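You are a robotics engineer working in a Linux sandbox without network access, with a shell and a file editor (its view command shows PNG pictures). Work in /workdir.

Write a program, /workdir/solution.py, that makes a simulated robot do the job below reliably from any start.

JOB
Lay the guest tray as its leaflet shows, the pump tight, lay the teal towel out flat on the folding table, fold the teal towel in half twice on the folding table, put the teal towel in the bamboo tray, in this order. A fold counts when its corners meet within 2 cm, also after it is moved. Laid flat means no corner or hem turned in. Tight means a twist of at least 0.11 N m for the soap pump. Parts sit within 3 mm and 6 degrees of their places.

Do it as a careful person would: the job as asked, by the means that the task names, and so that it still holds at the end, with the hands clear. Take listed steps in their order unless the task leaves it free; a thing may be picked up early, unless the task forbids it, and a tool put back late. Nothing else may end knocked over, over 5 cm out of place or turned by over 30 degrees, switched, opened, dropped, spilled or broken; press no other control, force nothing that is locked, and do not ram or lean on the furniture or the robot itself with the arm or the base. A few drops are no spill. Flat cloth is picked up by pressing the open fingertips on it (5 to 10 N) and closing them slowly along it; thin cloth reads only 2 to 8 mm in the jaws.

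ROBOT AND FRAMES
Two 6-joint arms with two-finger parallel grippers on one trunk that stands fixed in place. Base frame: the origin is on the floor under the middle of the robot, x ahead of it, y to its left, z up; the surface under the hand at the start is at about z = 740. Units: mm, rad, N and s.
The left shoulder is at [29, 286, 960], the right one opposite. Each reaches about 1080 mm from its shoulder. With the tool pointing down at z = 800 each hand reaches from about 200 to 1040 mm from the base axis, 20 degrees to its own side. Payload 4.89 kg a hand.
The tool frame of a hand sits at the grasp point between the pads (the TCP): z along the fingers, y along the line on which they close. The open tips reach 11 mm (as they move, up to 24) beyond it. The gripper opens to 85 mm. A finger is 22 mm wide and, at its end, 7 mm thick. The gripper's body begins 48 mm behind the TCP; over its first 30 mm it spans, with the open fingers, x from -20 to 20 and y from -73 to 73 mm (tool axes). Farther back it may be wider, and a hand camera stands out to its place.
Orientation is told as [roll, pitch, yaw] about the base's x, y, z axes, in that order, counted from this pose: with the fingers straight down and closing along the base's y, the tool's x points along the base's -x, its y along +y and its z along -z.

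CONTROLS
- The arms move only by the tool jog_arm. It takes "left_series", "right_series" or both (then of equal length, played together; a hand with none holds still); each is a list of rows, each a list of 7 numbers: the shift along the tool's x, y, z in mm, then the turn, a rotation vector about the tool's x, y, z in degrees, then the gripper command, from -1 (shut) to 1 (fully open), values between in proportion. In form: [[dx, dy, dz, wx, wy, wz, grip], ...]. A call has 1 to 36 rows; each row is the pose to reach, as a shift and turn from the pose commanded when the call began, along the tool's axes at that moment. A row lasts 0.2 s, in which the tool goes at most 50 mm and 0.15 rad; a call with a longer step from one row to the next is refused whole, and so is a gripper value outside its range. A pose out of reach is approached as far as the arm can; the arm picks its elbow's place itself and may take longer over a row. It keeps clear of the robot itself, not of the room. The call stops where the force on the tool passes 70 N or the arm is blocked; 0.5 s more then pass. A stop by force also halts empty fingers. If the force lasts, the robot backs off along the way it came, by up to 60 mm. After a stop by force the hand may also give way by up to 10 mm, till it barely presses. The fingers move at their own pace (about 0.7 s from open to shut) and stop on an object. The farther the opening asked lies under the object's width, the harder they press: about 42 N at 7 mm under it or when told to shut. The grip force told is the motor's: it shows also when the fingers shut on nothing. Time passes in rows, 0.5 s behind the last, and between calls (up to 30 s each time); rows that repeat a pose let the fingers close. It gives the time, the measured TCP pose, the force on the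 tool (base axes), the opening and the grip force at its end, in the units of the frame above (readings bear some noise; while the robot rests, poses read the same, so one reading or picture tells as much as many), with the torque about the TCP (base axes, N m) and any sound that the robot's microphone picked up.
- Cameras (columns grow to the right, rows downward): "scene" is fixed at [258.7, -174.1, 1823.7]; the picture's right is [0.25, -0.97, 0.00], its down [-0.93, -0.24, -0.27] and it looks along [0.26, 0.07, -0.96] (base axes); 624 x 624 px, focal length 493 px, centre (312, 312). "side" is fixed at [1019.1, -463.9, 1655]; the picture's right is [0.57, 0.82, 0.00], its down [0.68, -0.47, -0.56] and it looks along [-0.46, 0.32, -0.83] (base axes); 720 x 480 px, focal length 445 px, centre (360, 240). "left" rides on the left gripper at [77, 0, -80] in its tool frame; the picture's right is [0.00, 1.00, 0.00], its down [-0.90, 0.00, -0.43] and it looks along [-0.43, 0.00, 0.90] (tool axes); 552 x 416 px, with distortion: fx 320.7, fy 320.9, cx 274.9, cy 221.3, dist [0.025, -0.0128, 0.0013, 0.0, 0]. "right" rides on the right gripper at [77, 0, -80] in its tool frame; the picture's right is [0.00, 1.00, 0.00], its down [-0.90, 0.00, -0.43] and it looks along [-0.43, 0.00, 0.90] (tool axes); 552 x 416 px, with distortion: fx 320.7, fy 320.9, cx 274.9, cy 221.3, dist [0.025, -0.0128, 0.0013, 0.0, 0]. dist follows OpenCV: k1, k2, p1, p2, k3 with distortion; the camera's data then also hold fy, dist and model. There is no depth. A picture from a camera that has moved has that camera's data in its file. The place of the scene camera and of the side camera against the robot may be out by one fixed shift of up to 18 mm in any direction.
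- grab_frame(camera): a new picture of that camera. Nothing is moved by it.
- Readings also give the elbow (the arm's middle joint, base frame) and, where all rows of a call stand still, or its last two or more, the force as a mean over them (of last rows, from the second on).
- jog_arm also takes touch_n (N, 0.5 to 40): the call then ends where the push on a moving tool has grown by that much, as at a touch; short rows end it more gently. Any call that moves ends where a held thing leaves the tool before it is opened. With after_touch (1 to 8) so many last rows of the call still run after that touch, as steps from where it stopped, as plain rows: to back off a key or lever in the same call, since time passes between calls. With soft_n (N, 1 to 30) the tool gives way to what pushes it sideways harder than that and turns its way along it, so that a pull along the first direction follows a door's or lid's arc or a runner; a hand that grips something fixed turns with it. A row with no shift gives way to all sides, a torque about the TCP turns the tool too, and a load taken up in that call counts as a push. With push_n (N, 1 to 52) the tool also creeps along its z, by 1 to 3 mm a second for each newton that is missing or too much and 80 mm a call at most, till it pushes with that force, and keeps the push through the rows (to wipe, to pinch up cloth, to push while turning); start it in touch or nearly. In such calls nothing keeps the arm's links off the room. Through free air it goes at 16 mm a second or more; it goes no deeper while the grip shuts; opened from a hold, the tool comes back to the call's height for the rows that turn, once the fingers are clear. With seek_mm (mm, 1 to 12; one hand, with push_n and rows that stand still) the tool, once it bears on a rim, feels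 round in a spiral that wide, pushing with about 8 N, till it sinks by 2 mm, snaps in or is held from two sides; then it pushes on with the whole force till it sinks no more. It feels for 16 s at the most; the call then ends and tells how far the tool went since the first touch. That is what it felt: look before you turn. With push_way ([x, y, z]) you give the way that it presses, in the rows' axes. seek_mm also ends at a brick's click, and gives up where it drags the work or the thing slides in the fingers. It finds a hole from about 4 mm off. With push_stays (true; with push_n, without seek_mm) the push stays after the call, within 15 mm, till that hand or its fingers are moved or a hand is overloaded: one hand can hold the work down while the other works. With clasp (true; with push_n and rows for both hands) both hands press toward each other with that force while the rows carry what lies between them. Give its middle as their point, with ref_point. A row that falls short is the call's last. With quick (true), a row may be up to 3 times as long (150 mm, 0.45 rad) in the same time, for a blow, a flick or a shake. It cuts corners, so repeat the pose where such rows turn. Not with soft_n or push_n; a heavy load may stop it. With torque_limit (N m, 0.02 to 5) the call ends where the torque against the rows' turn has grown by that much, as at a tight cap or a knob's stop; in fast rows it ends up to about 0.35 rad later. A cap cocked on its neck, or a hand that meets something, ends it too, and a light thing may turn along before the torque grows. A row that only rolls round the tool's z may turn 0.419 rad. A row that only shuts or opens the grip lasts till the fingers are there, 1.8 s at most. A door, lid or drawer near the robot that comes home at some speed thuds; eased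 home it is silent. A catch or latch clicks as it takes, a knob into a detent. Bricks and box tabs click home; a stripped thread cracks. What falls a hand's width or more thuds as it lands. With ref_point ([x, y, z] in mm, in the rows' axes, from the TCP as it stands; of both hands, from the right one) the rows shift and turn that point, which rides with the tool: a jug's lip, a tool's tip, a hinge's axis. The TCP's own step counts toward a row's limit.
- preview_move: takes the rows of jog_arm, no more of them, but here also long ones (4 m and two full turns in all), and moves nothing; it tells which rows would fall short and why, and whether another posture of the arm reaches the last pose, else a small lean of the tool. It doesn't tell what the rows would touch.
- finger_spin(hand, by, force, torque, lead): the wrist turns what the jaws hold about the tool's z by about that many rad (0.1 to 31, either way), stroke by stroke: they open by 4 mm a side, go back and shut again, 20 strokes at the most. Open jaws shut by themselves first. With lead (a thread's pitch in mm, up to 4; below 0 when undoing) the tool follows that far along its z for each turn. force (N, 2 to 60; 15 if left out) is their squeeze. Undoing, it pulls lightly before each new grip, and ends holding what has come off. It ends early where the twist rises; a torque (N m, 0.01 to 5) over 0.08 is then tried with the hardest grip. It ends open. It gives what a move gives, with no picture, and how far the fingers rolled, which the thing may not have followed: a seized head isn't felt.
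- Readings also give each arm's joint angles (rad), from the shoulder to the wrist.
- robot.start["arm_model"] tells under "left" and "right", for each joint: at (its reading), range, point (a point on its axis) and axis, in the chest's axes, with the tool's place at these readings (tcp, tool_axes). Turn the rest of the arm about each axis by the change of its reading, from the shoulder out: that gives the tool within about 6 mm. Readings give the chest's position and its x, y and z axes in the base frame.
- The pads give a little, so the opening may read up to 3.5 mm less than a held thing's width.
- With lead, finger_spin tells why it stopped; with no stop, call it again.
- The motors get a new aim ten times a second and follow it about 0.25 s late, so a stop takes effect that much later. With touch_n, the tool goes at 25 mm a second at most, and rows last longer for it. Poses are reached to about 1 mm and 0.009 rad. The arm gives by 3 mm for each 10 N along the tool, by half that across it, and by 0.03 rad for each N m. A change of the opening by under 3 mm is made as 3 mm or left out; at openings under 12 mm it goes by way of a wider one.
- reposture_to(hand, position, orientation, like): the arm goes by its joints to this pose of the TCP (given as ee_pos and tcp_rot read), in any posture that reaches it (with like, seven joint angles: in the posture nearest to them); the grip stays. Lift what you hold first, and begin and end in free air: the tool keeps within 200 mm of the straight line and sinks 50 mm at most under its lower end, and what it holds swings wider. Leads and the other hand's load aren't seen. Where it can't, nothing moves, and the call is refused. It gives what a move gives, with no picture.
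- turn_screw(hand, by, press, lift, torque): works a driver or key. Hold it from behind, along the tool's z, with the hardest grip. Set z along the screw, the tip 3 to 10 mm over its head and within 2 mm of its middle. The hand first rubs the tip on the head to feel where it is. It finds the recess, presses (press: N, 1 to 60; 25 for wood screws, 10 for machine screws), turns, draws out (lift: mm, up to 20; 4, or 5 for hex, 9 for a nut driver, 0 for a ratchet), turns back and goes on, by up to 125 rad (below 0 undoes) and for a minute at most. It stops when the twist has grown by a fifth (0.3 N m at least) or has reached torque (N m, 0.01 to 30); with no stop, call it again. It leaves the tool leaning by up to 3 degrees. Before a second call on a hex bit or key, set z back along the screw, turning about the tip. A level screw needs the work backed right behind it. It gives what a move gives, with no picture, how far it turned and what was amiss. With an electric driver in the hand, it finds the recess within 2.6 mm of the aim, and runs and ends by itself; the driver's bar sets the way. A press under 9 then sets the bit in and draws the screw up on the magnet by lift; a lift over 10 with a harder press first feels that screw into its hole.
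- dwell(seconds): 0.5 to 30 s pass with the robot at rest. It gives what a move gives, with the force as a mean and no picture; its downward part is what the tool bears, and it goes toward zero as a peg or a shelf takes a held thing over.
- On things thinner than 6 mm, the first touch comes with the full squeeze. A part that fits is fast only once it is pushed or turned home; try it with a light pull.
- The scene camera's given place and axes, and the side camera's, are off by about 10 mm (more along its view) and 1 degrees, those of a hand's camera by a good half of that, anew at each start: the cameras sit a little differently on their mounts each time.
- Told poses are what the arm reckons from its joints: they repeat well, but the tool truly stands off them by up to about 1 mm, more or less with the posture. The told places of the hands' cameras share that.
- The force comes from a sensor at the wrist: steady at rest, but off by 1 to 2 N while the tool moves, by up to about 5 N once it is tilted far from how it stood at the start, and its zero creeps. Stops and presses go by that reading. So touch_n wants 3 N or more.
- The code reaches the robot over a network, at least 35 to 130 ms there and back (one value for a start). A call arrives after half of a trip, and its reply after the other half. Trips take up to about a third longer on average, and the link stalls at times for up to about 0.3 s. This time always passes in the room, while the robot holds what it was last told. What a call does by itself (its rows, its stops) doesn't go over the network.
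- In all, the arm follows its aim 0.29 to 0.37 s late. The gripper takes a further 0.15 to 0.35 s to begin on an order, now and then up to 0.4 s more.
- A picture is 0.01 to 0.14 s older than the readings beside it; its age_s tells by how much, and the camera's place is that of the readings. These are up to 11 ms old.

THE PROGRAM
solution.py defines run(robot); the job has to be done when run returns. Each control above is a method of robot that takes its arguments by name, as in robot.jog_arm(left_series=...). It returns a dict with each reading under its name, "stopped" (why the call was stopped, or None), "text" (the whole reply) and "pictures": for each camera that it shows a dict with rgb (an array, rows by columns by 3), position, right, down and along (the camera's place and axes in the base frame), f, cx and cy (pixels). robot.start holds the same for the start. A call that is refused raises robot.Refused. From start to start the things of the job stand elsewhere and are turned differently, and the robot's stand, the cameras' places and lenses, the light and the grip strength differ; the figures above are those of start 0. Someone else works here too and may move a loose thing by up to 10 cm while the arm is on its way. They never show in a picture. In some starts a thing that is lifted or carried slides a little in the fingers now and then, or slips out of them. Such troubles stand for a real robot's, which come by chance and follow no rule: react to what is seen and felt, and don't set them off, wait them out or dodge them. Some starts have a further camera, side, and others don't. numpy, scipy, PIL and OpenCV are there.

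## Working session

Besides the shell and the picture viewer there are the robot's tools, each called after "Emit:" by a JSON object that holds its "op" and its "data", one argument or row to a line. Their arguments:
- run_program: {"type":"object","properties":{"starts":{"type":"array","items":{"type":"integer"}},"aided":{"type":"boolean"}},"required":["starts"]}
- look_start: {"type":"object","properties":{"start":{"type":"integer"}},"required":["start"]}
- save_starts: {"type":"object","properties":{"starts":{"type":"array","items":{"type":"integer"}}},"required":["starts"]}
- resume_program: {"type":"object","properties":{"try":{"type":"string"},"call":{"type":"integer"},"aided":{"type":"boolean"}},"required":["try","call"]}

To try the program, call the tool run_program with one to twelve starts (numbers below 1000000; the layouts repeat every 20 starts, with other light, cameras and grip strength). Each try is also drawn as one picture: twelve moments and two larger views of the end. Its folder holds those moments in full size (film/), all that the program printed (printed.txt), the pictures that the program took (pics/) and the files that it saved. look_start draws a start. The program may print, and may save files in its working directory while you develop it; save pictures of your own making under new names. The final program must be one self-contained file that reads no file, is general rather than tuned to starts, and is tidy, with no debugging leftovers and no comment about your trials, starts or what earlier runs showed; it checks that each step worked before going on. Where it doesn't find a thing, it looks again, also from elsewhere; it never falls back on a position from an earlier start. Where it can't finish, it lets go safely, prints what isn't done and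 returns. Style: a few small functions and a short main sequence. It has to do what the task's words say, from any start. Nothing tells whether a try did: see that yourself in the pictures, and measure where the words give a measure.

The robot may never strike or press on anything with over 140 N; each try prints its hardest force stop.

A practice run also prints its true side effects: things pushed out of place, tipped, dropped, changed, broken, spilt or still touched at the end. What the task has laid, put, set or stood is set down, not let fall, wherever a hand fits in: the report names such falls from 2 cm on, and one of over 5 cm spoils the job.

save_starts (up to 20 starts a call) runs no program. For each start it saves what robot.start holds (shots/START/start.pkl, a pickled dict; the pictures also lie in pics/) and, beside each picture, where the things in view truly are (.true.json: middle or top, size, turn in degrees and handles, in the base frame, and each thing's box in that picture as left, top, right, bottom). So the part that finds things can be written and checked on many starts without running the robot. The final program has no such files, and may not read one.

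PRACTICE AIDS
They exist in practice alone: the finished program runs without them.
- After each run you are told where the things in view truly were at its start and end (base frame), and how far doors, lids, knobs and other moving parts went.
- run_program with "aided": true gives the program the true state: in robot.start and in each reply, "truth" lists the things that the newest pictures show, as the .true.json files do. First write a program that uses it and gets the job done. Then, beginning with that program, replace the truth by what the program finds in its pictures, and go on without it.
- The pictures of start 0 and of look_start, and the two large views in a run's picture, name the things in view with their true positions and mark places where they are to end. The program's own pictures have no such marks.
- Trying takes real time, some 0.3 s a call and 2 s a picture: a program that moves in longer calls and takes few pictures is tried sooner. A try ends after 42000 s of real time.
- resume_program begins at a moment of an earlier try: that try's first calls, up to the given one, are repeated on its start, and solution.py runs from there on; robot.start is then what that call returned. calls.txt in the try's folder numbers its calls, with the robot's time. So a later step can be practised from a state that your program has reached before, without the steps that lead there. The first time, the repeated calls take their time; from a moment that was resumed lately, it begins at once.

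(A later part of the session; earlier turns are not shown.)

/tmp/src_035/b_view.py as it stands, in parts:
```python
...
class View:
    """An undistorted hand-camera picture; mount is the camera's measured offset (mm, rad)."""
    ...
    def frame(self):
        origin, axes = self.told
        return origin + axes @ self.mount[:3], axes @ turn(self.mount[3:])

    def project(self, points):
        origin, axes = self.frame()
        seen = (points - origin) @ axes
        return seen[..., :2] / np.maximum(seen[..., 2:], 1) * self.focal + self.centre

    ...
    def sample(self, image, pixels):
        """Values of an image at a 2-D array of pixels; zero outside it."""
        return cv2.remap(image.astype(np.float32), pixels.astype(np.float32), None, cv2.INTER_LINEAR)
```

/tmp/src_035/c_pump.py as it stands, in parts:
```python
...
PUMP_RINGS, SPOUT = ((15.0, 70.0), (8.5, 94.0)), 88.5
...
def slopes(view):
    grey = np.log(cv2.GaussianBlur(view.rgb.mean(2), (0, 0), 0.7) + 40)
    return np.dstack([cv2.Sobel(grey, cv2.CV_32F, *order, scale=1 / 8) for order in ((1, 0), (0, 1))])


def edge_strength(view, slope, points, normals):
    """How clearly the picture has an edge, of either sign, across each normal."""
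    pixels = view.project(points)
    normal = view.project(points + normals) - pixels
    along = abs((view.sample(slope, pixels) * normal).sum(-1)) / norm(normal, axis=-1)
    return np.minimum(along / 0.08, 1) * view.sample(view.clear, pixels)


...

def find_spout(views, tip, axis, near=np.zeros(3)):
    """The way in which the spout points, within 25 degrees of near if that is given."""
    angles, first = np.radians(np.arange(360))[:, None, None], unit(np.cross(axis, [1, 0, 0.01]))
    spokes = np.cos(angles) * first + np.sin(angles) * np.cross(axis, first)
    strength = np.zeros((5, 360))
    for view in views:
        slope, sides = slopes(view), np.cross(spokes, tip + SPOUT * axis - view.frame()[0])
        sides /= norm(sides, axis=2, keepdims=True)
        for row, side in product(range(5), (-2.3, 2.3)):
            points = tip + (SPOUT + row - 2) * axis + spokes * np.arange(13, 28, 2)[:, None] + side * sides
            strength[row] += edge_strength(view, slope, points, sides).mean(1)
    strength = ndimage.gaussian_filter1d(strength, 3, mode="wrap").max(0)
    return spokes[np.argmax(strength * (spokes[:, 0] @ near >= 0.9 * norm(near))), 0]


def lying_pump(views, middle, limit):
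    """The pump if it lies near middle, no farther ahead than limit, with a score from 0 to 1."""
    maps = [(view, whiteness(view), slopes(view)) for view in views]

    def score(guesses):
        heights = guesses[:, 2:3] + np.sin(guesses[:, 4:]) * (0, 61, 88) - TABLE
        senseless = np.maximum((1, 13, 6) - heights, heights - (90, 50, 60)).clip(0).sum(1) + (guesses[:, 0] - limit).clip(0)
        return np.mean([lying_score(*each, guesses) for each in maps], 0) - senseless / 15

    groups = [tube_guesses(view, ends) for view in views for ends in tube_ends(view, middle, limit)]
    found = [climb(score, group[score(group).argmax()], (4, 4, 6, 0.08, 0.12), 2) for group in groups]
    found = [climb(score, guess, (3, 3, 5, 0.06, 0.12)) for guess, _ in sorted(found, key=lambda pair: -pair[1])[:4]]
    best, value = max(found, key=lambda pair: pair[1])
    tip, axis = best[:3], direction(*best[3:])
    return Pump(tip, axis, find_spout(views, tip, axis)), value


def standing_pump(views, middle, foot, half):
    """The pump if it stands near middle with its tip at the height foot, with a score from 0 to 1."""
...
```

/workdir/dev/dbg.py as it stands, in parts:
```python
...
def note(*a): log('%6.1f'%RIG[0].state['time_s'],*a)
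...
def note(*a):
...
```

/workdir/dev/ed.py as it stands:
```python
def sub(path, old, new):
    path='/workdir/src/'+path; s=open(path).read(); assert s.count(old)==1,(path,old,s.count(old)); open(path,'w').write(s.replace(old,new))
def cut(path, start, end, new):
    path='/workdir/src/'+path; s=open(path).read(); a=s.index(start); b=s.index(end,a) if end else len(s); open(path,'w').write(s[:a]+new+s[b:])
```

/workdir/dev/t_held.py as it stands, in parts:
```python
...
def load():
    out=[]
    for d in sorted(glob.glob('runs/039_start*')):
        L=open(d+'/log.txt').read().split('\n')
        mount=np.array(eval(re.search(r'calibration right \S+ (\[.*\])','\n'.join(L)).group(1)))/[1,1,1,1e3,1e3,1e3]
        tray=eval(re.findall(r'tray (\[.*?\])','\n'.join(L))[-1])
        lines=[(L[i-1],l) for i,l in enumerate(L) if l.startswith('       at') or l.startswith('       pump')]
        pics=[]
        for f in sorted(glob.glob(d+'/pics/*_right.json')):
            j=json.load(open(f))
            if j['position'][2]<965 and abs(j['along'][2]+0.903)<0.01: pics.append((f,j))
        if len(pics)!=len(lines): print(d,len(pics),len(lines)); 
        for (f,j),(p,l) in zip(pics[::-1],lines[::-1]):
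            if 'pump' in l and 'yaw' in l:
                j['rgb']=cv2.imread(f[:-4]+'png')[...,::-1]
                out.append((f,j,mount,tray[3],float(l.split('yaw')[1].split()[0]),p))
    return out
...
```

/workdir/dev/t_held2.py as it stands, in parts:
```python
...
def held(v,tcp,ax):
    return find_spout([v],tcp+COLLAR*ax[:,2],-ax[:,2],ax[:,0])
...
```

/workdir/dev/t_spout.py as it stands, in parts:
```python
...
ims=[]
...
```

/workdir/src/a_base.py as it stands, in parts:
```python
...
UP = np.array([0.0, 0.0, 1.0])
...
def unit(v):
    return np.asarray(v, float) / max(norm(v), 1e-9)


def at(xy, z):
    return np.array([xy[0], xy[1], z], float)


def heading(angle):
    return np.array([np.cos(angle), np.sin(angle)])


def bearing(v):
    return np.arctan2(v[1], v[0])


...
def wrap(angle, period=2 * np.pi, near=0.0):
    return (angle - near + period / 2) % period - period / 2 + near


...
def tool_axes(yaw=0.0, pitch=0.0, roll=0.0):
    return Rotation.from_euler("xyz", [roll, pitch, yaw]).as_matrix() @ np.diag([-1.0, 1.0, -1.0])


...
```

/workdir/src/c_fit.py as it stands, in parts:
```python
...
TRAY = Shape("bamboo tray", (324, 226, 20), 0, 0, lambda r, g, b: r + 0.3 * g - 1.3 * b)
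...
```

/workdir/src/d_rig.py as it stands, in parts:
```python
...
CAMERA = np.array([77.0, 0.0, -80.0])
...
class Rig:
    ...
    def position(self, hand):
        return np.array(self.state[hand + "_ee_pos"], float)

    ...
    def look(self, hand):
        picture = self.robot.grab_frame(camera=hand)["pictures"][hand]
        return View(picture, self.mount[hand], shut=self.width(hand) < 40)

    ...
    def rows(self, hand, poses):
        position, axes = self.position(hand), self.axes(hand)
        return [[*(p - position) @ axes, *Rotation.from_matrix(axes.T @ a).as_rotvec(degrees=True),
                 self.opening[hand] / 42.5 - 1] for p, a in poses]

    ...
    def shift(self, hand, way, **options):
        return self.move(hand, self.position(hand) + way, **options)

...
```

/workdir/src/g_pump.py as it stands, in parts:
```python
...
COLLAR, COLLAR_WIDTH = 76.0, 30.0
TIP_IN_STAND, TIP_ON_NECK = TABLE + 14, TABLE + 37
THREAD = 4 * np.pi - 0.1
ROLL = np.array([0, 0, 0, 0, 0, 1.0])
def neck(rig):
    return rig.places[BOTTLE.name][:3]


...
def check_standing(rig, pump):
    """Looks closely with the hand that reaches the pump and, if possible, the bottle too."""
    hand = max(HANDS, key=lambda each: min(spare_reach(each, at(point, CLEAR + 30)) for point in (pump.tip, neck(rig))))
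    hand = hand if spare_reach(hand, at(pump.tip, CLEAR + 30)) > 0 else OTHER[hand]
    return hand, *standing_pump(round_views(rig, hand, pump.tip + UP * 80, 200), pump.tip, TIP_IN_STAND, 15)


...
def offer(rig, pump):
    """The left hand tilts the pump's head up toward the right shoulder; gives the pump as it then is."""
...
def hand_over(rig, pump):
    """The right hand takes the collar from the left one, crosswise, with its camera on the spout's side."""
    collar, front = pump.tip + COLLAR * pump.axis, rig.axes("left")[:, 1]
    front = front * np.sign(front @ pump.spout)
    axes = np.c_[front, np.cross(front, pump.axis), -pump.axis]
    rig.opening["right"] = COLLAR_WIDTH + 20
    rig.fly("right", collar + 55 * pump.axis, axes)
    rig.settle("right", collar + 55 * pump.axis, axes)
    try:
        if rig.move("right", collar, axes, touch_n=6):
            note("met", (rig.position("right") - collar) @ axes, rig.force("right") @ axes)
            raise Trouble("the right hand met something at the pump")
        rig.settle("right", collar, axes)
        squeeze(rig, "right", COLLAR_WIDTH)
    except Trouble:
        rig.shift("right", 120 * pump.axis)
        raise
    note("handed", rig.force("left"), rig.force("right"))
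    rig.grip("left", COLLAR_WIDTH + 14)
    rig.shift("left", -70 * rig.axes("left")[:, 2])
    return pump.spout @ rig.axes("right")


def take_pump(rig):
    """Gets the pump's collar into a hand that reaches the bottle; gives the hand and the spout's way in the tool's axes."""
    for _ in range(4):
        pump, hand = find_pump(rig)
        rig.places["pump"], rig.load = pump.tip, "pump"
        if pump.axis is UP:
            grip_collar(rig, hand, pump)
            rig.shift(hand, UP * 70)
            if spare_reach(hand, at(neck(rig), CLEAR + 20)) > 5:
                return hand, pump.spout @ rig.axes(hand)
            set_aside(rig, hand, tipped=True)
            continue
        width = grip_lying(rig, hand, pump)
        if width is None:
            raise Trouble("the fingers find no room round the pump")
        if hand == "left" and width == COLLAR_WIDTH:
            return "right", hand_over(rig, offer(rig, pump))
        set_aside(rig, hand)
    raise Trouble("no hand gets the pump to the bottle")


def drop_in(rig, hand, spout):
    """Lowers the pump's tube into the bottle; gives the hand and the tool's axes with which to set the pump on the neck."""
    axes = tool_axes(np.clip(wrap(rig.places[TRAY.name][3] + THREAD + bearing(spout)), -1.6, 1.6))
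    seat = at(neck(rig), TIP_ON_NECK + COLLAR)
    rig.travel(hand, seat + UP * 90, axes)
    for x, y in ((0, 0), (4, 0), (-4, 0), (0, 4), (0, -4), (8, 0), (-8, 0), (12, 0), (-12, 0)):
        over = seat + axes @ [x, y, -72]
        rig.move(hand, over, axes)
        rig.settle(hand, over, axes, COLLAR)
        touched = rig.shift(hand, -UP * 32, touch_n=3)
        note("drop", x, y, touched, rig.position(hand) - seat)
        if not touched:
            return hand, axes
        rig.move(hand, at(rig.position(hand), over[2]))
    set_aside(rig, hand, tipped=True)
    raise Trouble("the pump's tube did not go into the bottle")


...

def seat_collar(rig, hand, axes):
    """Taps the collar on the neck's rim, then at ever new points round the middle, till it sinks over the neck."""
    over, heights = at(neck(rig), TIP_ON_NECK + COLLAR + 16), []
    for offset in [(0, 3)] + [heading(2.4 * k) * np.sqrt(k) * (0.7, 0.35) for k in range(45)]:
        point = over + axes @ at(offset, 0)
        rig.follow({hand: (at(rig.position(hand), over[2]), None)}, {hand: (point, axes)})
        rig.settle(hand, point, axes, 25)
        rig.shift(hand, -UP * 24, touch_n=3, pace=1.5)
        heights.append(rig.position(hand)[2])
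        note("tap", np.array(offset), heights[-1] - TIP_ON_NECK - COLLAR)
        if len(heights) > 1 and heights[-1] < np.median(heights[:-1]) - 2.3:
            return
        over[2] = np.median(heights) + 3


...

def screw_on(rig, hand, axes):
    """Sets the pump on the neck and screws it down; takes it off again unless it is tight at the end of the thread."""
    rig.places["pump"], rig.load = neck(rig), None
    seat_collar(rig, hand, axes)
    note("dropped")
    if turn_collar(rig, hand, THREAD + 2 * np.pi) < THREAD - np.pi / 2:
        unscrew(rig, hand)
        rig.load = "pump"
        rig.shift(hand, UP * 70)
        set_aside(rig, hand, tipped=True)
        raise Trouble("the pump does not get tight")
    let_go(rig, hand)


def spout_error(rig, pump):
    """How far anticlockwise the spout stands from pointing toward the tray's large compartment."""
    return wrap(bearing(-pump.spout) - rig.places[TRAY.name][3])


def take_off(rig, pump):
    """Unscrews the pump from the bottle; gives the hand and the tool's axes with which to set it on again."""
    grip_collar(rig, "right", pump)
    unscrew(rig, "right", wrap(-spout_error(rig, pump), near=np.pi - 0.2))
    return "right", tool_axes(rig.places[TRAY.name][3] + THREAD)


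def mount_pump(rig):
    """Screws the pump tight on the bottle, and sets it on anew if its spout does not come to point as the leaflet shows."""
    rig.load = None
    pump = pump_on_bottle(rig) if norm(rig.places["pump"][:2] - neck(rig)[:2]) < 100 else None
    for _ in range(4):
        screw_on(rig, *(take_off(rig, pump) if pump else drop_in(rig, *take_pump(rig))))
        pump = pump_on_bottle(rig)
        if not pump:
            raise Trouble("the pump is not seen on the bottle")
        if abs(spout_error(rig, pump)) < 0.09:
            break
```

View /workdir/view/inhand.png

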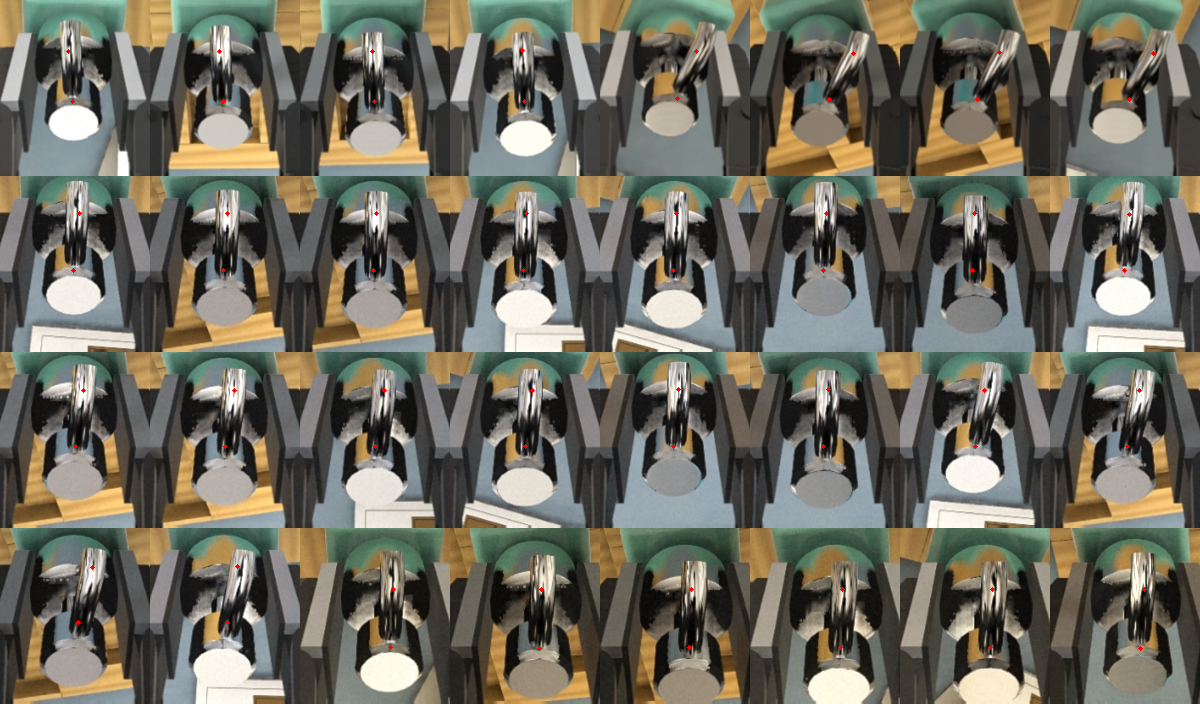

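```bash
cd /workdir; python3 dev/t_held2.py | sed 's/pics\///;s/_right//' | cut -c1-60 | paste - - - 
```

```text
start141/220 stroke rel 3 err 0.7 z 854.1	start141/196 stroke rel 1 err 1.7 z 853.4	start141/181 stroke rel 1 err -0.3 z 854.6
start141/179 dropped rel -1 err 1.7 z 855.5	start145/186 stroke rel -22 err 4.2 z 854.1	start145/161 stroke rel -23 err 2.2 z 853.2
start145/145 stroke rel -24 err 5.2 z 856.6	start145/143 dropped rel -26 err 4.2 z 858.3	start149/420 stroke rel -1 err -3.3 z 854.1
start149/407 stroke rel -2 err -1.3 z 852.9	start149/387 stroke rel -1 err -1.3 z 855.4	start149/385 dropped rel -3 err 0.7 z 856.4
start149/372 stroke rel -4 err 1.7 z 856.3	start149/357 stroke rel -4 err 1.7 z 857.0	start149/336 stroke rel -3 err 1.7 z 849.2
start149/314 stroke rel -4 err -0.3 z 853.7	start149/300 stroke rel -5 err -1.3 z 853.3	start149/287 stroke rel -6 err -0.3 z 854.6
start149/285 dropped rel -8 err 1.7 z 855.7	start149/271 stroke rel -6 err 0.7 z 855.5	start149/259 stroke rel -5 err 1.7 z 856.3
start149/240 stroke rel -4 err 0.7 z 849.2	start149/220 stroke rel -9 err 1.7 z 854.3	start149/198 stroke rel -12 err 2.7 z 853.0
start149/178 stroke rel -11 err 0.7 z 853.0	start149/175 dropped rel -12 err 3.7 z 854.4	start150/281 stroke rel -0 err -0.9 z 854.0
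start150/263 stroke rel -2 err 2.1 z 854.1	start150/245 stroke rel -1 err 1.1 z 854.6	start150/243 dropped rel -6 err 5.1 z 855.1
start150/224 stroke rel -6 err 5.1 z 855.2	start150/202 stroke rel -6 err 4.1 z 856.5	start150/191 stroke rel -5 err 4.1 z 849.3
start150/171 stroke rel -21 err 7.1 z 853.5	start150/156 stroke rel -22 err 5.1 z 853.5	start150/142 stroke rel -22 err 0.1 z 850.0
start150/139 dropped rel -24 err 3.1 z 851.0	start153/306 stroke rel -18 err 8.3 z 854.6	start153/285 stroke rel -23 err 13.3 z 853.7
start153/269 stroke rel -23 err 7.3 z 853.7	start153/266 dropped rel -24 err 10.3 z 854.8	start154/795 stroke rel 2 err -1.1 z 854.6
start154/773 stroke rel 2 err -1.1 z 853.8	start154/752 stroke rel 1 err -0.1 z 854.6	start154/750 dropped rel -1 err 1.9 z 855.4
start154/709 stroke rel -2 err 2.9 z 855.4	start154/689 stroke rel -2 err 1.9 z 855.5	start154/672 stroke rel -2 err 1.9 z 849.7
start154/653 stroke rel -9 err 2.9 z 853.9	start154/634 stroke rel -10 err 3.9 z 853.1	start154/617 stroke rel -10 err 3.9 z 854.2
start154/614 dropped rel -12 err 6.9 z 854.7	start154/601 stroke rel -12 err 6.9 z 854.8	start154/583 stroke rel -14 err 4.9 z 855.9
start154/564 stroke rel -14 err 6.9 z 856.1	start154/546 stroke rel -14 err 6.9 z 849.3	start154/522 stroke rel -11 err 3.9 z 854.5
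start154/500 stroke rel -14 err 3.9 z 853.4	start154/484 stroke rel -15 err 1.9 z 853.4	start154/466 stroke rel -21 err 1.9 z 857.8
start154/464 dropped rel -21 err 3.9 z 858.0	start155/474 stroke rel 1 err 1.1 z 854.1	start155/459 stroke rel 1 err -0.9 z 852.9
start155/446 stroke rel -1 err 2.1 z 853.5	start155/444 dropped rel -2 err 3.1 z 854.6	start155/427 stroke rel -3 err 4.1 z 854.6
start155/410 stroke rel -2 err 3.1 z 856.2	start155/389 stroke rel -2 err 3.1 z 849.7	start155/366 stroke rel -14 err 5.1 z 854.0
start155/347 stroke rel -16 err 3.1 z 853.6	start155/334 stroke rel -17 err 1.1 z 855.0	start155/331 dropped rel -18 err 5.1 z 856.0
start155/305 stroke rel -18 err 4.1 z 856.0	start155/287 stroke rel -19 err 10.1 z 856.9	start155/269 stroke rel -18 err 3.1 z 849.6
start156/489 stroke rel -1 err -3.6 z 854.5	start156/471 stroke rel -3 err -2.6 z 853.8	start156/455 stroke rel -1 err -2.6 z 855.1
start156/453 dropped rel -3 err 0.4 z 856.2	start156/439 stroke rel -5 err 2.4 z 855.8	start156/418 stroke rel -4 err 0.4 z 855.8
start156/396 stroke rel -4 err -0.6 z 849.9	start156/378 stroke rel -4 err -4.6 z 854.0	start156/362 stroke rel -7 err -0.6 z 853.7
start156/350 stroke rel -5 err -1.6 z 854.3	start156/347 dropped rel -9 err 2.4 z 855.1	start156/327 stroke rel -8 err 2.4 z 854.8
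start156/308 stroke rel -6 err 0.4 z 856.3	start156/293 stroke rel -6 err 0.4 z 850.1	start156/269 stroke rel -10 err -0.6 z 854.0
start156/249 stroke rel -12 err -0.6 z 852.9	start156/231 stroke rel -12 err -2.6 z 852.3	start156/229 dropped rel -12 err -0.6 z 853.1
start159/546 stroke rel -0 err 0.1 z 854.1	start159/523 stroke rel -2 err 3.1 z 853.7	start159/507 stroke rel -2 err 2.1 z 855.3
start159/505 dropped rel -3 err 3.1 z 855.6	start159/493 stroke rel -3 err 3.1 z 855.8	start159/476 stroke rel -3 err 3.1 z 855.6
start159/462 stroke rel -3 err 3.1 z 850.9	start159/438 stroke rel 17 err -4.9 z 853.9	start159/422 stroke rel 9 err -1.9 z 853.2
start159/401 stroke rel 8 err -0.9 z 854.3	start159/399 dropped rel 7 err 0.1 z 855.1	start159/383 stroke rel 6 err 2.1 z 855.0
start159/366 stroke rel 5 err 2.1 z 856.3	start159/349 stroke rel 4 err 5.1 z 849.5	start159/330 stroke rel -2 err 0.1 z 854.3
start159/311 stroke rel -3 err 2.1 z 852.7	start159/289 stroke rel -3 err 2.1 z 854.4	start159/287 dropped rel -5 err 3.1 z 854.9
start159/274 stroke rel -5 err 3.1 z 855.1	start159/257 stroke rel -5 err 3.1 z 856.6	start159/240 stroke rel -4 err 3.1 z 850.6
start159/218 stroke rel -15 err 6.1 z 854.6	start159/204 stroke rel -16 err 3.1 z 853.7	start159/193 stroke rel -16 err -1.9 z 852.2
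start159/191 dropped rel -18 err 5.1 z 853.3	118 2.1330620449061657 2.9833389856748695	
```

```bash
cd /workdir; cat > /tmp/h3.py <<'EOF'
import glob,cv2,sys,pickle,numpy as np
exec(''.join(open(f).read() for f in sorted(glob.glob('/workdir/src/*.py'))))
D=pickle.load(open('/tmp/held.pkl','rb')); ims=[]
for f,j,mount,tray,yaw,p in D:
    if '146' in f or '122/' in f or '132/' in f or 'dropped' not in p: continue
    v=View(j,mount,shut=True); v.clear[:]=True
    z=np.array(j['along'])*0.903-0.43*np.array(j['down']); z=unit(z); y=np.array(j['right']); x=np.cross(y,z); ax=np.c_[x,y,z]
    tcp=np.array(j['position'])-ax@CAMERA
    true=tray+np.pi+np.radians(yaw); rel=wrap(true-bearing(x))
    if abs(rel)>0.6: continue
    r=np.arange(40,5,-0.15)[:,None,None]; s=np.arange(-9,9,0.15)[None,:,None]
    h=at(heading(true),0)
    im=np.uint8(v.sample(v.rgb,v.project(tcp+UP*12.5+r*h+s*np.cross(h,UP))))[...,::-1].copy()
    for q in (40,80): im[::6,q]=(0,0,255)
    ims.append(im)
print(len(ims)); ims=(ims+[ims[0]*0]*20)[:20]
cv2.imwrite('view/inhand.png',np.vstack([np.hstack(ims[i:i+10]) for i in (0,10)]))
EOF
python3 /tmp/h3.py
```

```text
20
```

View /workdir/view/inhand.png

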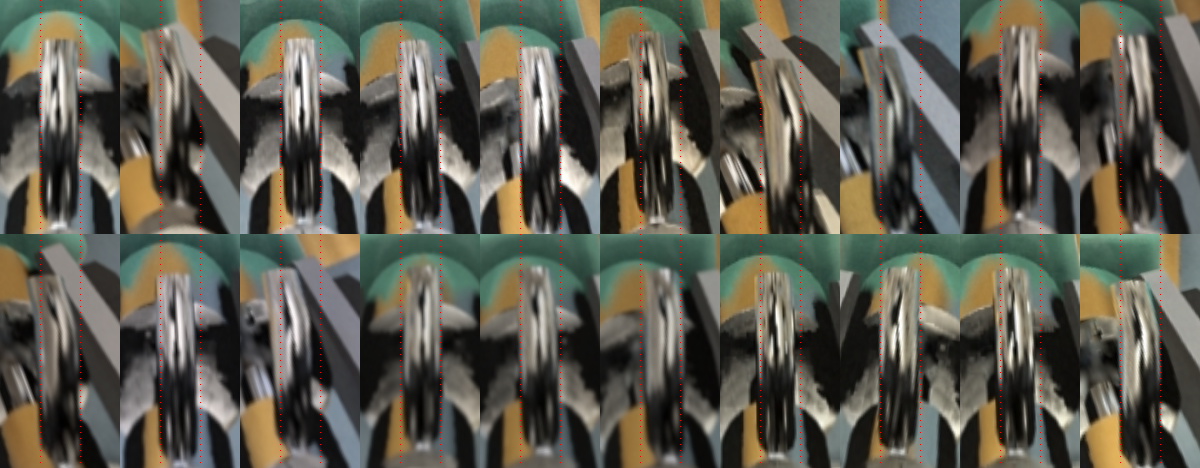

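```bash
cd /workdir; cat > dev/t_held3.py <<'EOF'
import glob,cv2,sys,pickle,numpy as np
exec(''.join(open(f).read() for f in sorted(glob.glob('/workdir/src/*.py'))))
D=pickle.load(open('/tmp/held.pkl','rb'))[::-1]; S=[]; last=None
for f,j,mount,tray,yaw,p in D:
    if '146' in f or '122/' in f or '132/' in f: continue
    run=f.split('/')[1]
    if run!=last: b=0; last=run
    if 'True' in p: b=-2
    elif 'stroke -' in p: b=2
    v=View(j,mount,shut=True); v.clear[:]=True
    z=np.array(j['along'])*0.903-0.43*np.array(j['down']); z=unit(z); y=np.array(j['right']); x=np.cross(y,z); ax=np.c_[x,y,z]
    tcp=np.array(j['position'])-ax@CAMERA
    true=tray+np.pi+np.radians(yaw+b); rel=wrap(true-bearing(x))
    if abs(rel)<0.5 and tcp[2]>852 and 'True' not in p: S.append((v,slopes(v),tcp,ax,rel,f,'dropped' in p))
def held(v,slope,tcp,ax,half,r0,r1,h,droop,cap,out):
    angles=np.radians(np.arange(-35,35.1,0.5))[:,None,None]
    spokes=np.cos(angles)*ax[:,0]-np.sin(angles)*ax[:,1]; sides=np.cross(spokes,ax[:,2])
    r=np.arange(r0,r1,1.)[:,None]
    line=tcp+r*spokes-(h-droop*((r-14).clip(0)/16)**2)*ax[:,2]
    e=lambda d: edge_strength(v,slope*0.08/cap,line+d*sides,sides).mean(1)
    s=e(half)+e(-half)-out*(e(half+1.2)+e(-half-1.2))
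    return angles.ravel()[ndimage.gaussian_filter1d(s,1.5).argmax()]
rel=np.array([s[4] for s in S]); dr=np.array([s[6] for s in S]); R=[]
for P in product((2.4,2.7),(12,20),(28,33),(12.5,10),(0,4,8),(0.04,0.08),(0,1)):
    est=np.array([held(*s[:4],*P) for s in S]); e=np.degrees(est-rel)
    R.append((np.sqrt((e**2).mean()),e.mean(),e.std(),abs(e).max(),np.polyfit(rel,est,1)[0],e[dr].mean(),e[dr].std(),P))
for r in sorted(R)[:12]: print(np.round(r[:-1],2),r[-1])
print(len(S),dr.sum())
EOF
time python3 dev/t_held3.py
```

```text
[ 2.31 -0.52  2.25  6.55  0.85 -0.1   1.74] (2.7, 12, 33, 12.5, 0, 0.04, 1)
[ 2.37 -1.15  2.07  5.32  0.93 -1.21  1.92] (2.7, 20, 33, 12.5, 4, 0.08, 1)
[ 2.42 -0.54  2.36  6.55  0.83  0.14  1.8 ] (2.7, 12, 28, 12.5, 0, 0.04, 0)
[ 2.45 -0.8   2.31  5.77  0.87 -0.15  1.73] (2.7, 12, 28, 12.5, 4, 0.04, 0)
[ 2.47 -0.94  2.28  6.27  0.87 -0.15  1.7 ] (2.7, 12, 33, 12.5, 4, 0.08, 0)
[ 2.48 -1.62  1.88  5.77  0.97 -0.94  1.37] (2.7, 12, 33, 10, 4, 0.08, 0)
[ 2.49 -0.53  2.43  6.55  0.83  0.19  1.87] (2.7, 12, 28, 12.5, 0, 0.08, 0)
[ 2.52 -1.66  1.9   7.32  0.96 -1.18  2.01] (2.7, 20, 33, 10, 4, 0.04, 1)
[ 2.55 -1.12  2.29  8.6   0.88 -0.13  2.13] (2.7, 12, 33, 10, 0, 0.08, 0)
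[ 2.57 -0.48  2.52  7.1   0.8   0.24  1.88] (2.7, 12, 33, 12.5, 0, 0.08, 0)
[ 2.58 -1.1   2.34  7.45  0.88 -0.55  2.34] (2.7, 12, 33, 12.5, 4, 0.04, 0)
[ 2.6  -1.53  2.11  6.18  0.97 -0.65  2.05] (2.7, 12, 28, 10, 4, 0.08, 0)
84 19
real	0m41.649s
user	0m41.403s
sys	0m0.410s
```

```bash
cd /workdir; cat > dev/t_held4.py <<'EOF'
exec(open('/workdir/dev/t_held3.py').read().split('def held')[0])
import json
B=[]
for f,j,mount,tray,yaw,p in D:
    if 'True' not in p or '146' in f or '122/' in f or '132/' in f: continue
    fs=sorted(glob.glob(f.rsplit('/',1)[0]+'/*_right.json')); k=fs.index(f); vs=[]
    for g in fs[k+3:k+6]:
        q=json.load(open(g)); q['rgb']=cv2.imread(g[:-4]+'png')[...,::-1]; vs.append(View(q,mount))
    z=unit(np.array(j['along'])*0.903-0.43*np.array(j['down'])); y=np.array(j['right']); x=np.cross(y,z); tcp=np.array(j['position'])-np.c_[x,y,z]@CAMERA
    pump,val=max((standing_pump(vs,tcp,TIP_ON_NECK+l,8) for l in (-5,2)),key=lambda q:q[1])
    B.append((vs,pump.tip,tray+np.pi+np.radians(yaw-2),val))
def fs(views, tip, axis, near, half, r1, h, slope_, rows):
    angles, first = np.radians(np.arange(360))[:, None, None], unit(np.cross(axis, [1, 0, 0.01]))
    spokes = np.cos(angles) * first + np.sin(angles) * np.cross(axis, first)
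    strength = np.zeros((len(rows), 360)); r=np.arange(13, r1, 2)[:, None]
    for view in views:
        slope, sides = slopes(view), np.cross(spokes, tip + h * axis - view.frame()[0])
        sides /= norm(sides, axis=2, keepdims=True)
        for row, side in product(range(len(rows)), (-half, half)):
            points = tip + (h + rows[row] - slope_*(r-13)) * axis + spokes * r + side * sides
            strength[row] += edge_strength(view, slope, points, sides).mean(1)
    strength = ndimage.gaussian_filter1d(strength, 2, mode="wrap").max(0)
    return spokes[np.argmax(strength * (spokes[:, 0] @ near >= 0.8 * norm(near))), 0]
S2=[s for s in S if s[6]]
R=[]
for P in product((2.3,2.7),(28,32),(88.5,87,85.5),(0,0.15,0.3),((0,),(-2,0,2))):
    e=np.degrees([wrap(bearing(fs([v],tcp+COLLAR*ax[:,2],-ax[:,2],ax[:,0],*P))-bearing(ax[:,0])-rel) for v,_,tcp,ax,rel,*_ in S2])
    b=np.degrees([wrap(bearing(fs(vs,tip,UP,np.zeros(3),*P))-t) for vs,tip,t,_ in B])
    R.append((np.hypot(np.sqrt((e**2).mean()),np.sqrt((b**2).mean())),e.mean(),e.std(),abs(e).max(),b.mean(),b.std(),abs(b).max(),P))
for r in sorted(R)[:12]+[r for r in R if r[-1]==(2.3,28,88.5,0,(-2,0,2))]: print(np.round(r[:-1],2),r[-1])
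print(len(S2),len(B),np.round([b[3] for b in B],2))
EOF
time python3 dev/t_held4.py
```

```text
[ 3.09 -0.15  2.37  6.9   1.39  1.38  3.38] (2.3, 32, 88.5, 0.3, (0,))
[3.1  0.27 1.87 4.3  0.68 2.36 4.86] (2.7, 28, 87, 0.15, (-2, 0, 2))
[ 3.11 -0.47  1.83  4.61  0.63  2.39  4.91] (2.7, 28, 85.5, 0.15, (-2, 0, 2))
[ 3.13 -0.21  1.79  4.3   1.16  2.28  4.86] (2.7, 28, 88.5, 0.15, (-2, 0, 2))
[ 3.14 -0.31  1.95  4.91  0.54  2.38  4.86] (2.7, 28, 87, 0.3, (-2, 0, 2))
[ 3.15 -0.05  1.95  4.91  0.63  2.39  4.86] (2.7, 28, 85.5, 0, (-2, 0, 2))
[3.21 0.9  2.39 5.1  1.35 1.4  3.38] (2.3, 32, 88.5, 0.15, (0,))
[3.23 0.   1.71 3.3  0.87 2.6  4.86] (2.7, 28, 88.5, 0.3, (0,))
[ 3.32 -0.63  2.05  4.91  0.78  2.42  4.86] (2.7, 28, 85.5, 0, (0,))
[ 3.33 -0.63  2.1   5.61  0.59  2.44  4.86] (2.7, 28, 85.5, 0.3, (-2, 0, 2))
[ 3.35 -0.42  2.    4.91  0.82  2.52  4.86] (2.7, 28, 87, 0.3, (0,))
[3.35 0.32 2.01 5.3  0.87 2.52 4.86] (2.7, 32, 87, 0.15, (-2, 0, 2))
[3.96 1.42 2.5  7.3  0.92 2.57 8.86] (2.3, 28, 88.5, 0, (-2, 0, 2))
19 21 [0.49 0.51 0.47 0.44 0.58 0.56 0.55 0.55 0.53 0.55 0.59 0.59 0.57 0.52
 0.51 0.53 0.62 0.59 0.59 0.53 0.55]
real	0m56.166s
user	0m55.490s
sys	0m0.780s
```

```bash
cd /workdir; sed -i 's/for P in product((2.3,2.7),(28,32),(88.5,87,85.5),(0,0.15,0.3),((0,),(-2,0,2))):/for P in product((2.3,2.5,2.6),(30,32),(89.5,88.5,87.5),(0.2,0.3,0.4),((0,),(-1.5,0,1.5))):/' dev/t_held4.py; python3 dev/t_held4.py
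```

```text
[2.79 0.   1.94 3.91 1.49 1.33 3.91] (2.5, 30, 88.5, 0.3, (0,))
[ 2.99 -0.31  1.39  2.62  0.78  2.51  4.86] (2.5, 32, 87.5, 0.4, (-1.5, 0, 1.5))
[2.99 0.27 1.94 4.24 1.35 1.81 3.91] (2.5, 32, 88.5, 0.3, (-1.5, 0, 1.5))
[ 3.03 -0.15  2.37  7.61  1.25  1.4   3.38] (2.3, 32, 87.5, 0.4, (-1.5, 0, 1.5))
[ 3.05 -0.15  2.18  4.24  1.59  1.43  3.91] (2.5, 32, 88.5, 0.2, (0,))
[3.05 0.   2.04 5.24 1.44 1.75 3.91] (2.5, 30, 88.5, 0.3, (-1.5, 0, 1.5))
[ 3.07 -0.36  1.68  3.3   0.73  2.44  4.86] (2.6, 30, 87.5, 0.3, (-1.5, 0, 1.5))
[ 3.09 -0.15  2.37  6.9   1.39  1.38  3.38] (2.3, 32, 88.5, 0.3, (0,))
[3.11 0.27 2.11 4.3  1.39 1.79 3.91] (2.5, 30, 87.5, 0.2, (-1.5, 0, 1.5))
[ 3.13 -0.15  2.2   5.9   1.59  1.56  3.91] (2.5, 30, 89.5, 0.4, (-1.5, 0, 1.5))
[3.17 0.74 2.25 5.24 1.59 1.39 3.91] (2.5, 32, 88.5, 0.2, (-1.5, 0, 1.5))
[3.18 1.   2.29 5.1  1.39 1.38 3.38] (2.3, 30, 88.5, 0.2, (-1.5, 0, 1.5))
19 21 [0.49 0.51 0.47 0.44 0.58 0.56 0.55 0.55 0.53 0.55 0.59 0.59 0.57 0.52
 0.51 0.53 0.62 0.59 0.59 0.53 0.55]
```

```bash
cd /workdir/dev && cat > /tmp/p41.py <<'EOF'
from ed import *
cut('c_pump.py','def find_spout','def lying_pump','''def find_spout(views, tip, axis, near=(0, 0, 0)):
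    """The way in which the spout points, within 45 degrees of near if that is given."""
    angles, first = np.radians(np.arange(360))[:, None, None], unit(np.cross(axis, [1, 0, 0.01]))
    spokes = np.cos(angles) * first + np.sin(angles) * np.cross(axis, first)
    out, strength = np.arange(13, 32, 2)[:, None], np.zeros((3, 360))
    for view in views:
        slope, sides = slopes(view), np.cross(spokes, tip + SPOUT * axis - view.frame()[0])
        sides /= norm(sides, axis=2, keepdims=True)
        for row, side in product(range(3), (-2.5, 2.5)):
            points = tip + (SPOUT + 1.5 * (row - 1) - 0.3 * (out - 13)) * axis + spokes * out + side * sides
            strength[row] += edge_strength(view, slope, points, sides).mean(1)
    strength = ndimage.gaussian_filter1d(strength, 2, mode="wrap").max(0)
    return spokes[np.argmax(strength * (spokes[:, 0] @ near >= 0.7 * norm(near))), 0]


''')
sub('g_pump.py','THREAD = 4 * np.pi - 0.1','THREAD = 4 * np.pi - 0.08')
sub('g_pump.py','''    rig.shift("left", -70 * rig.axes("left")[:, 2])
    return pump.spout @ rig.axes("right")
''','''    rig.shift("left", -70 * rig.axes("left")[:, 2])
''')
sub('g_pump.py','''reaches the bottle; gives the hand and the spout's way in the tool's axes."""''','''reaches the bottle, and gives that hand."""''')
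sub('g_pump.py','return hand, pump.spout @ rig.axes(hand)','return hand')
sub('g_pump.py','''            return "right", hand_over(rig, offer(rig, pump))
''','''            hand_over(rig, offer(rig, pump))
            return "right"
''')
sub('g_pump.py','''def drop_in(rig, hand, spout):
    """Lowers the pump's tube into the bottle; gives the hand and the tool's axes with which to set the pump on the neck."""
    axes = tool_axes(np.clip(wrap(rig.places[TRAY.name][3] + THREAD + bearing(spout)), -1.6, 1.6))
    seat = at(neck(rig), TIP_ON_NECK + COLLAR)
''','''def drop_in(rig, hand):
    """Lowers the held pump's tube into the bottle, and gives the hand."""
    seat, axes = at(neck(rig), TIP_ON_NECK + COLLAR), tool_axes(rig.places[TRAY.name][3])
''')
sub('g_pump.py','''            return hand, axes
''','''            return hand
''')
sub('g_pump.py','''def seat_collar(rig, hand, axes):''','''def aim_spout(rig, hand):
    """The tool's axes at which the held pump has to meet the thread for its spout to end as the leaflet shows."""
    view, axes = rig.look(hand), rig.axes(hand)
    view.clear[:] = True
    spout = find_spout([view], rig.position(hand) + COLLAR * axes[:, 2], -axes[:, 2], axes[:, 0])
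    note("held spout", np.degrees(bearing(spout @ axes)))
    return tool_axes(rig.places[TRAY.name][3] + THREAD + bearing(spout @ axes))


def seat_collar(rig, hand, axes):''')
sub('g_pump.py','def screw_on(rig, hand, axes):','def screw_on(rig, hand):')
sub('g_pump.py','    seat_collar(rig, hand, axes)\n','    seat_collar(rig, hand, aim_spout(rig, hand))\n')
sub('g_pump.py','''    """Unscrews the pump from the bottle; gives the hand and the tool's axes with which to set it on again."""''','''    """Unscrews the pump from the bottle, and gives the hand that holds it."""''')
sub('g_pump.py','''    return "right", tool_axes(rig.places[TRAY.name][3] + THREAD)
''','''    return "right"
''')
sub('g_pump.py','screw_on(rig, *(take_off(rig, pump) if pump else drop_in(rig, *take_pump(rig))))','screw_on(rig, take_off(rig, pump) if pump else drop_in(rig, take_pump(rig)))')
sub('g_pump.py','abs(spout_error(rig, pump)) < 0.09','abs(spout_error(rig, pump) - 0.01) < 0.08')
EOF
PYTHONPATH=. python3 /tmp/p41.py; cd ..; for d in $(ls -d runs/040_start* | sort -V); do echo "== ${d##*/}: $(grep -E " fold |seen|trouble fold" $d/log.txt | awk '/seen 2/{s=s"s"} /seen 1/{s=s"k"} /seen flat/{s=s" "} / fold /{s=s" "$3; if($3>$4) s=s" | "} /trouble/&&!/corners/{s=s" TROUBLE | "} END{print s}')"; done
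```

```text
== 040_start200: ssss  14.71 19.65 | sss  15.21 15.21 13.24
== 040_start201: sss  13.65 13.65 9.19
== 040_start202: sss  25.5 | ssss  16.29 16.29 17.69 | kksss  8.73 19.31 | ssss  15.53 19.37 | sssskss  11.05 15.8 22.55 | skkskssss  12.54 21.04 | sss TROUBLE | s  15.4 11.4 12.59
== 040_start203: sss  15.89 21.5 | sss  17.92 | ss  14.16 14.05 16.12
== 040_start204: ss  22.14 | sskkksss  17.09 | ssss  15.79 13.93 14.76
== 040_start205: sss  11.18 12.05 13.73
== 040_start206: ssss  17.39 | ss  18.12 | sssskssss TROUBLE | s  14.92 15.13 8.75
== 040_start207: ssssss  13.24 19.66 | s  8.0 20.22 | sss  13.65 20.98 | s TROUBLE | sksss  14.09 22.62 | ssss  10.92 10.62 10.44
== 040_start208: sss  15.95 11.63 11.63
== 040_start209:  TROUBLE | ssss  24.55 | sss TROUBLE | s  12.26 9.33 16.28
== 040_start210: ss  15.03 10.73 9.85
== 040_start216: sss  11.5 10.3 10.26
```

```bash
cd /workdir; ls shots | tr '\n' ' '; ls -d runs/*_start4 ; python3 - <<'EOF'
import cv2,glob,numpy as np
rows=[]
for f in sorted(glob.glob('runs/*/pics/000_left.png'))+sorted(glob.glob('shots/*/pics/000_left.png')):
    for h in ('left','right'):
        im=cv2.imread(f.replace('left',h))
        rows.append((np.median(im),(im.min(2)>250).mean(),f.split('/')[1].split('_')[-1],h))
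rows=sorted(set(rows)); print(len(rows)); print(rows[:6]); print(rows[-10:])
EOF
```

```text
0 1 10 11 12 13 14 15 16 17 18 19 2 3 4 5 6 7 8 9 runs/014_start4
248
[(np.float64(97.0), np.float64(0.0), 'start68', 'right'), (np.float64(99.0), np.float64(0.0), '6', 'left'), (np.float64(99.0), np.float64(0.0), 'start6', 'left'), (np.float64(100.0), np.float64(0.0), 'start216', 'right'), (np.float64(101.0), np.float64(0.0), 'start126', 'right'), (np.float64(103.0), np.float64(0.0), '0', 'right')]
[(np.float64(160.0), np.float64(0.03638430183946488), 'start69', 'left'), (np.float64(163.0), np.float64(0.018007072185061316), 'start205', 'left'), (np.float64(163.0), np.float64(0.028867927814938684), 'start132', 'left'), (np.float64(163.0), np.float64(0.06284402870680045), 'start60', 'left'), (np.float64(164.0), np.float64(0.027278428093645484), 'start41', 'left'), (np.float64(166.0), np.float64(0.033166109253065776), 'start140', 'left'), (np.float64(169.0), np.float64(0.04705354654403567), 'start70', 'left'), (np.float64(176.0), np.float64(0.03304417502787068), 'start138', 'left'), (np.float64(240.0), np.float64(0.11596380295429208), '4', 'left'), (np.float64(240.0), np.float64(0.11596380295429208), 'start4', 'left')]
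```

```bash
cd /workdir; ls runs/014_start4/pics | grep left.png | tr '\n' ' '; python3 - <<'EOF'
import cv2,glob,numpy as np
fs=sorted(glob.glob('runs/014_start4/pics/*_left.png'))
for f in fs: im=cv2.imread(f); print(f[-12:],np.median(im),(im.min(2)>250).mean().round(2),end='; ')
fs=[fs[0],fs[2],fs[len(fs)//2],fs[-1]]
ims=[cv2.imread(f) for f in fs]
cv2.imwrite('view/blown.png',np.vstack([np.hstack(ims[:2]),np.hstack(ims[2:])]))
EOF
```

```text
000_left.png 003_left.png 006_left.png 015_left.png 018_left.png 036_left.png 038_left.png 041_left.png 043_left.png 046_left.png 056_left.png 059_left.png 061_left.png 063_left.png 066_left.png 068_left.png 070_left.png 073_left.png 075_left.png 077_left.png 080_left.png 082_left.png 090_left.png 093_left.png 132_left.png 135_left.png 137_left.png 140_left.png 142_left.png 144_left.png 147_left.png 149_left.png 151_left.png 154_left.png 156_left.png 158_left.png 161_left.png 163_left.png 165_left.png 223_left.png 225_left.png 227_left.png 229_left.png 232_left.png 234_left.png 236_left.png 238_left.png 240_left.png 243_left.png 245_left.png 247_left.png 250_left.png 252_left.png 254_left.png 256_left.png 258_left.png 261_left.png 316_left.png 318_left.png 320_left.png 322_left.png 324_left.png 326_left.png 329_left.png 331_left.png 333_left.png 335_left.png 337_left.png 339_left.png 341_left.png 344_left.png 346_left.png 000_left.png 240.0 0.12; 003_left.png 236.0 0.13; 006_left.png 229.0 0.14; 015_left.png 254.0 0.26; 018_left.png 209.0 0.13; 036_left.png 253.0 0.23; 038_left.png 219.0 0.12; 041_left.png 222.0 0.08; 043_left.png 228.0 0.12; 046_left.png 245.0 0.1; 056_left.png 254.0 0.32; 059_left.png 253.0 0.27; 061_left.png 254.0 0.29; 063_left.png 207.0 0.13; 066_left.png 254.0 0.41; 068_left.png 254.0 0.28; 070_left.png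 254.0 0.26; 073_left.png 194.0 0.13; 075_left.png 254.0 0.31; 077_left.png 243.0 0.18; 080_left.png 254.0 0.31; 082_left.png 217.0 0.13; 090_left.png 248.0 0.18; 093_left.png 241.0 0.17; 132_left.png 233.0 0.11; 135_left.png 245.0 0.22; 137_left.png 254.0 0.31; 140_left.png 254.0 0.34; 142_left.png 250.0 0.35; 144_left.png 241.0 0.22; 147_left.png 247.0 0.17; 149_left.png 208.0 0.05; 151_left.png 240.0 0.18; 154_left.png 196.0 0.12; 156_left.png 243.0 0.16; 158_left.png 242.0 0.24; 161_left.png 248.0 0.14; 163_left.png 245.0 0.14; 165_left.png 226.0 0.08; 223_left.png 254.0 0.38; 225_left.png 242.0 0.2; 227_left.png 229.0 0.1; 229_left.png 249.0 0.2; 232_left.png 246.0 0.29; 234_left.png 254.0 0.43; 236_left.png 236.0 0.14; 238_left.png 196.0 0.03; 240_left.png 228.0 0.15; 243_left.png 253.0 0.35; 245_left.png 220.0 0.11; 247_left.png 193.0 0.25; 250_left.png 203.0 0.13; 252_left.png 221.0 0.09; 254_left.png 233.0 0.22; 256_left.png 239.0 0.12; 258_left.png 251.0 0.19; 261_left.png 227.0 0.08; 316_left.png 254.0 0.28; 318_left.png 236.0 0.16; 320_left.png 254.0 0.38; 322_left.png 254.0 0.33; 324_left.png 254.0 0.43; 326_left.png 243.0 0.24; 329_left.png 238.0 0.14; 331_left.png 223.0 0.08; 333_left.png 245.0 0.2; 335_left.png 216.0 0.14; 337_left.png 226.0 0.1; 339_left.png 243.0 0.24; 341_left.png 232.0 0.09; 344_left.png 230.0 0.09; 346_left.png 252.0 0.17; 
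```

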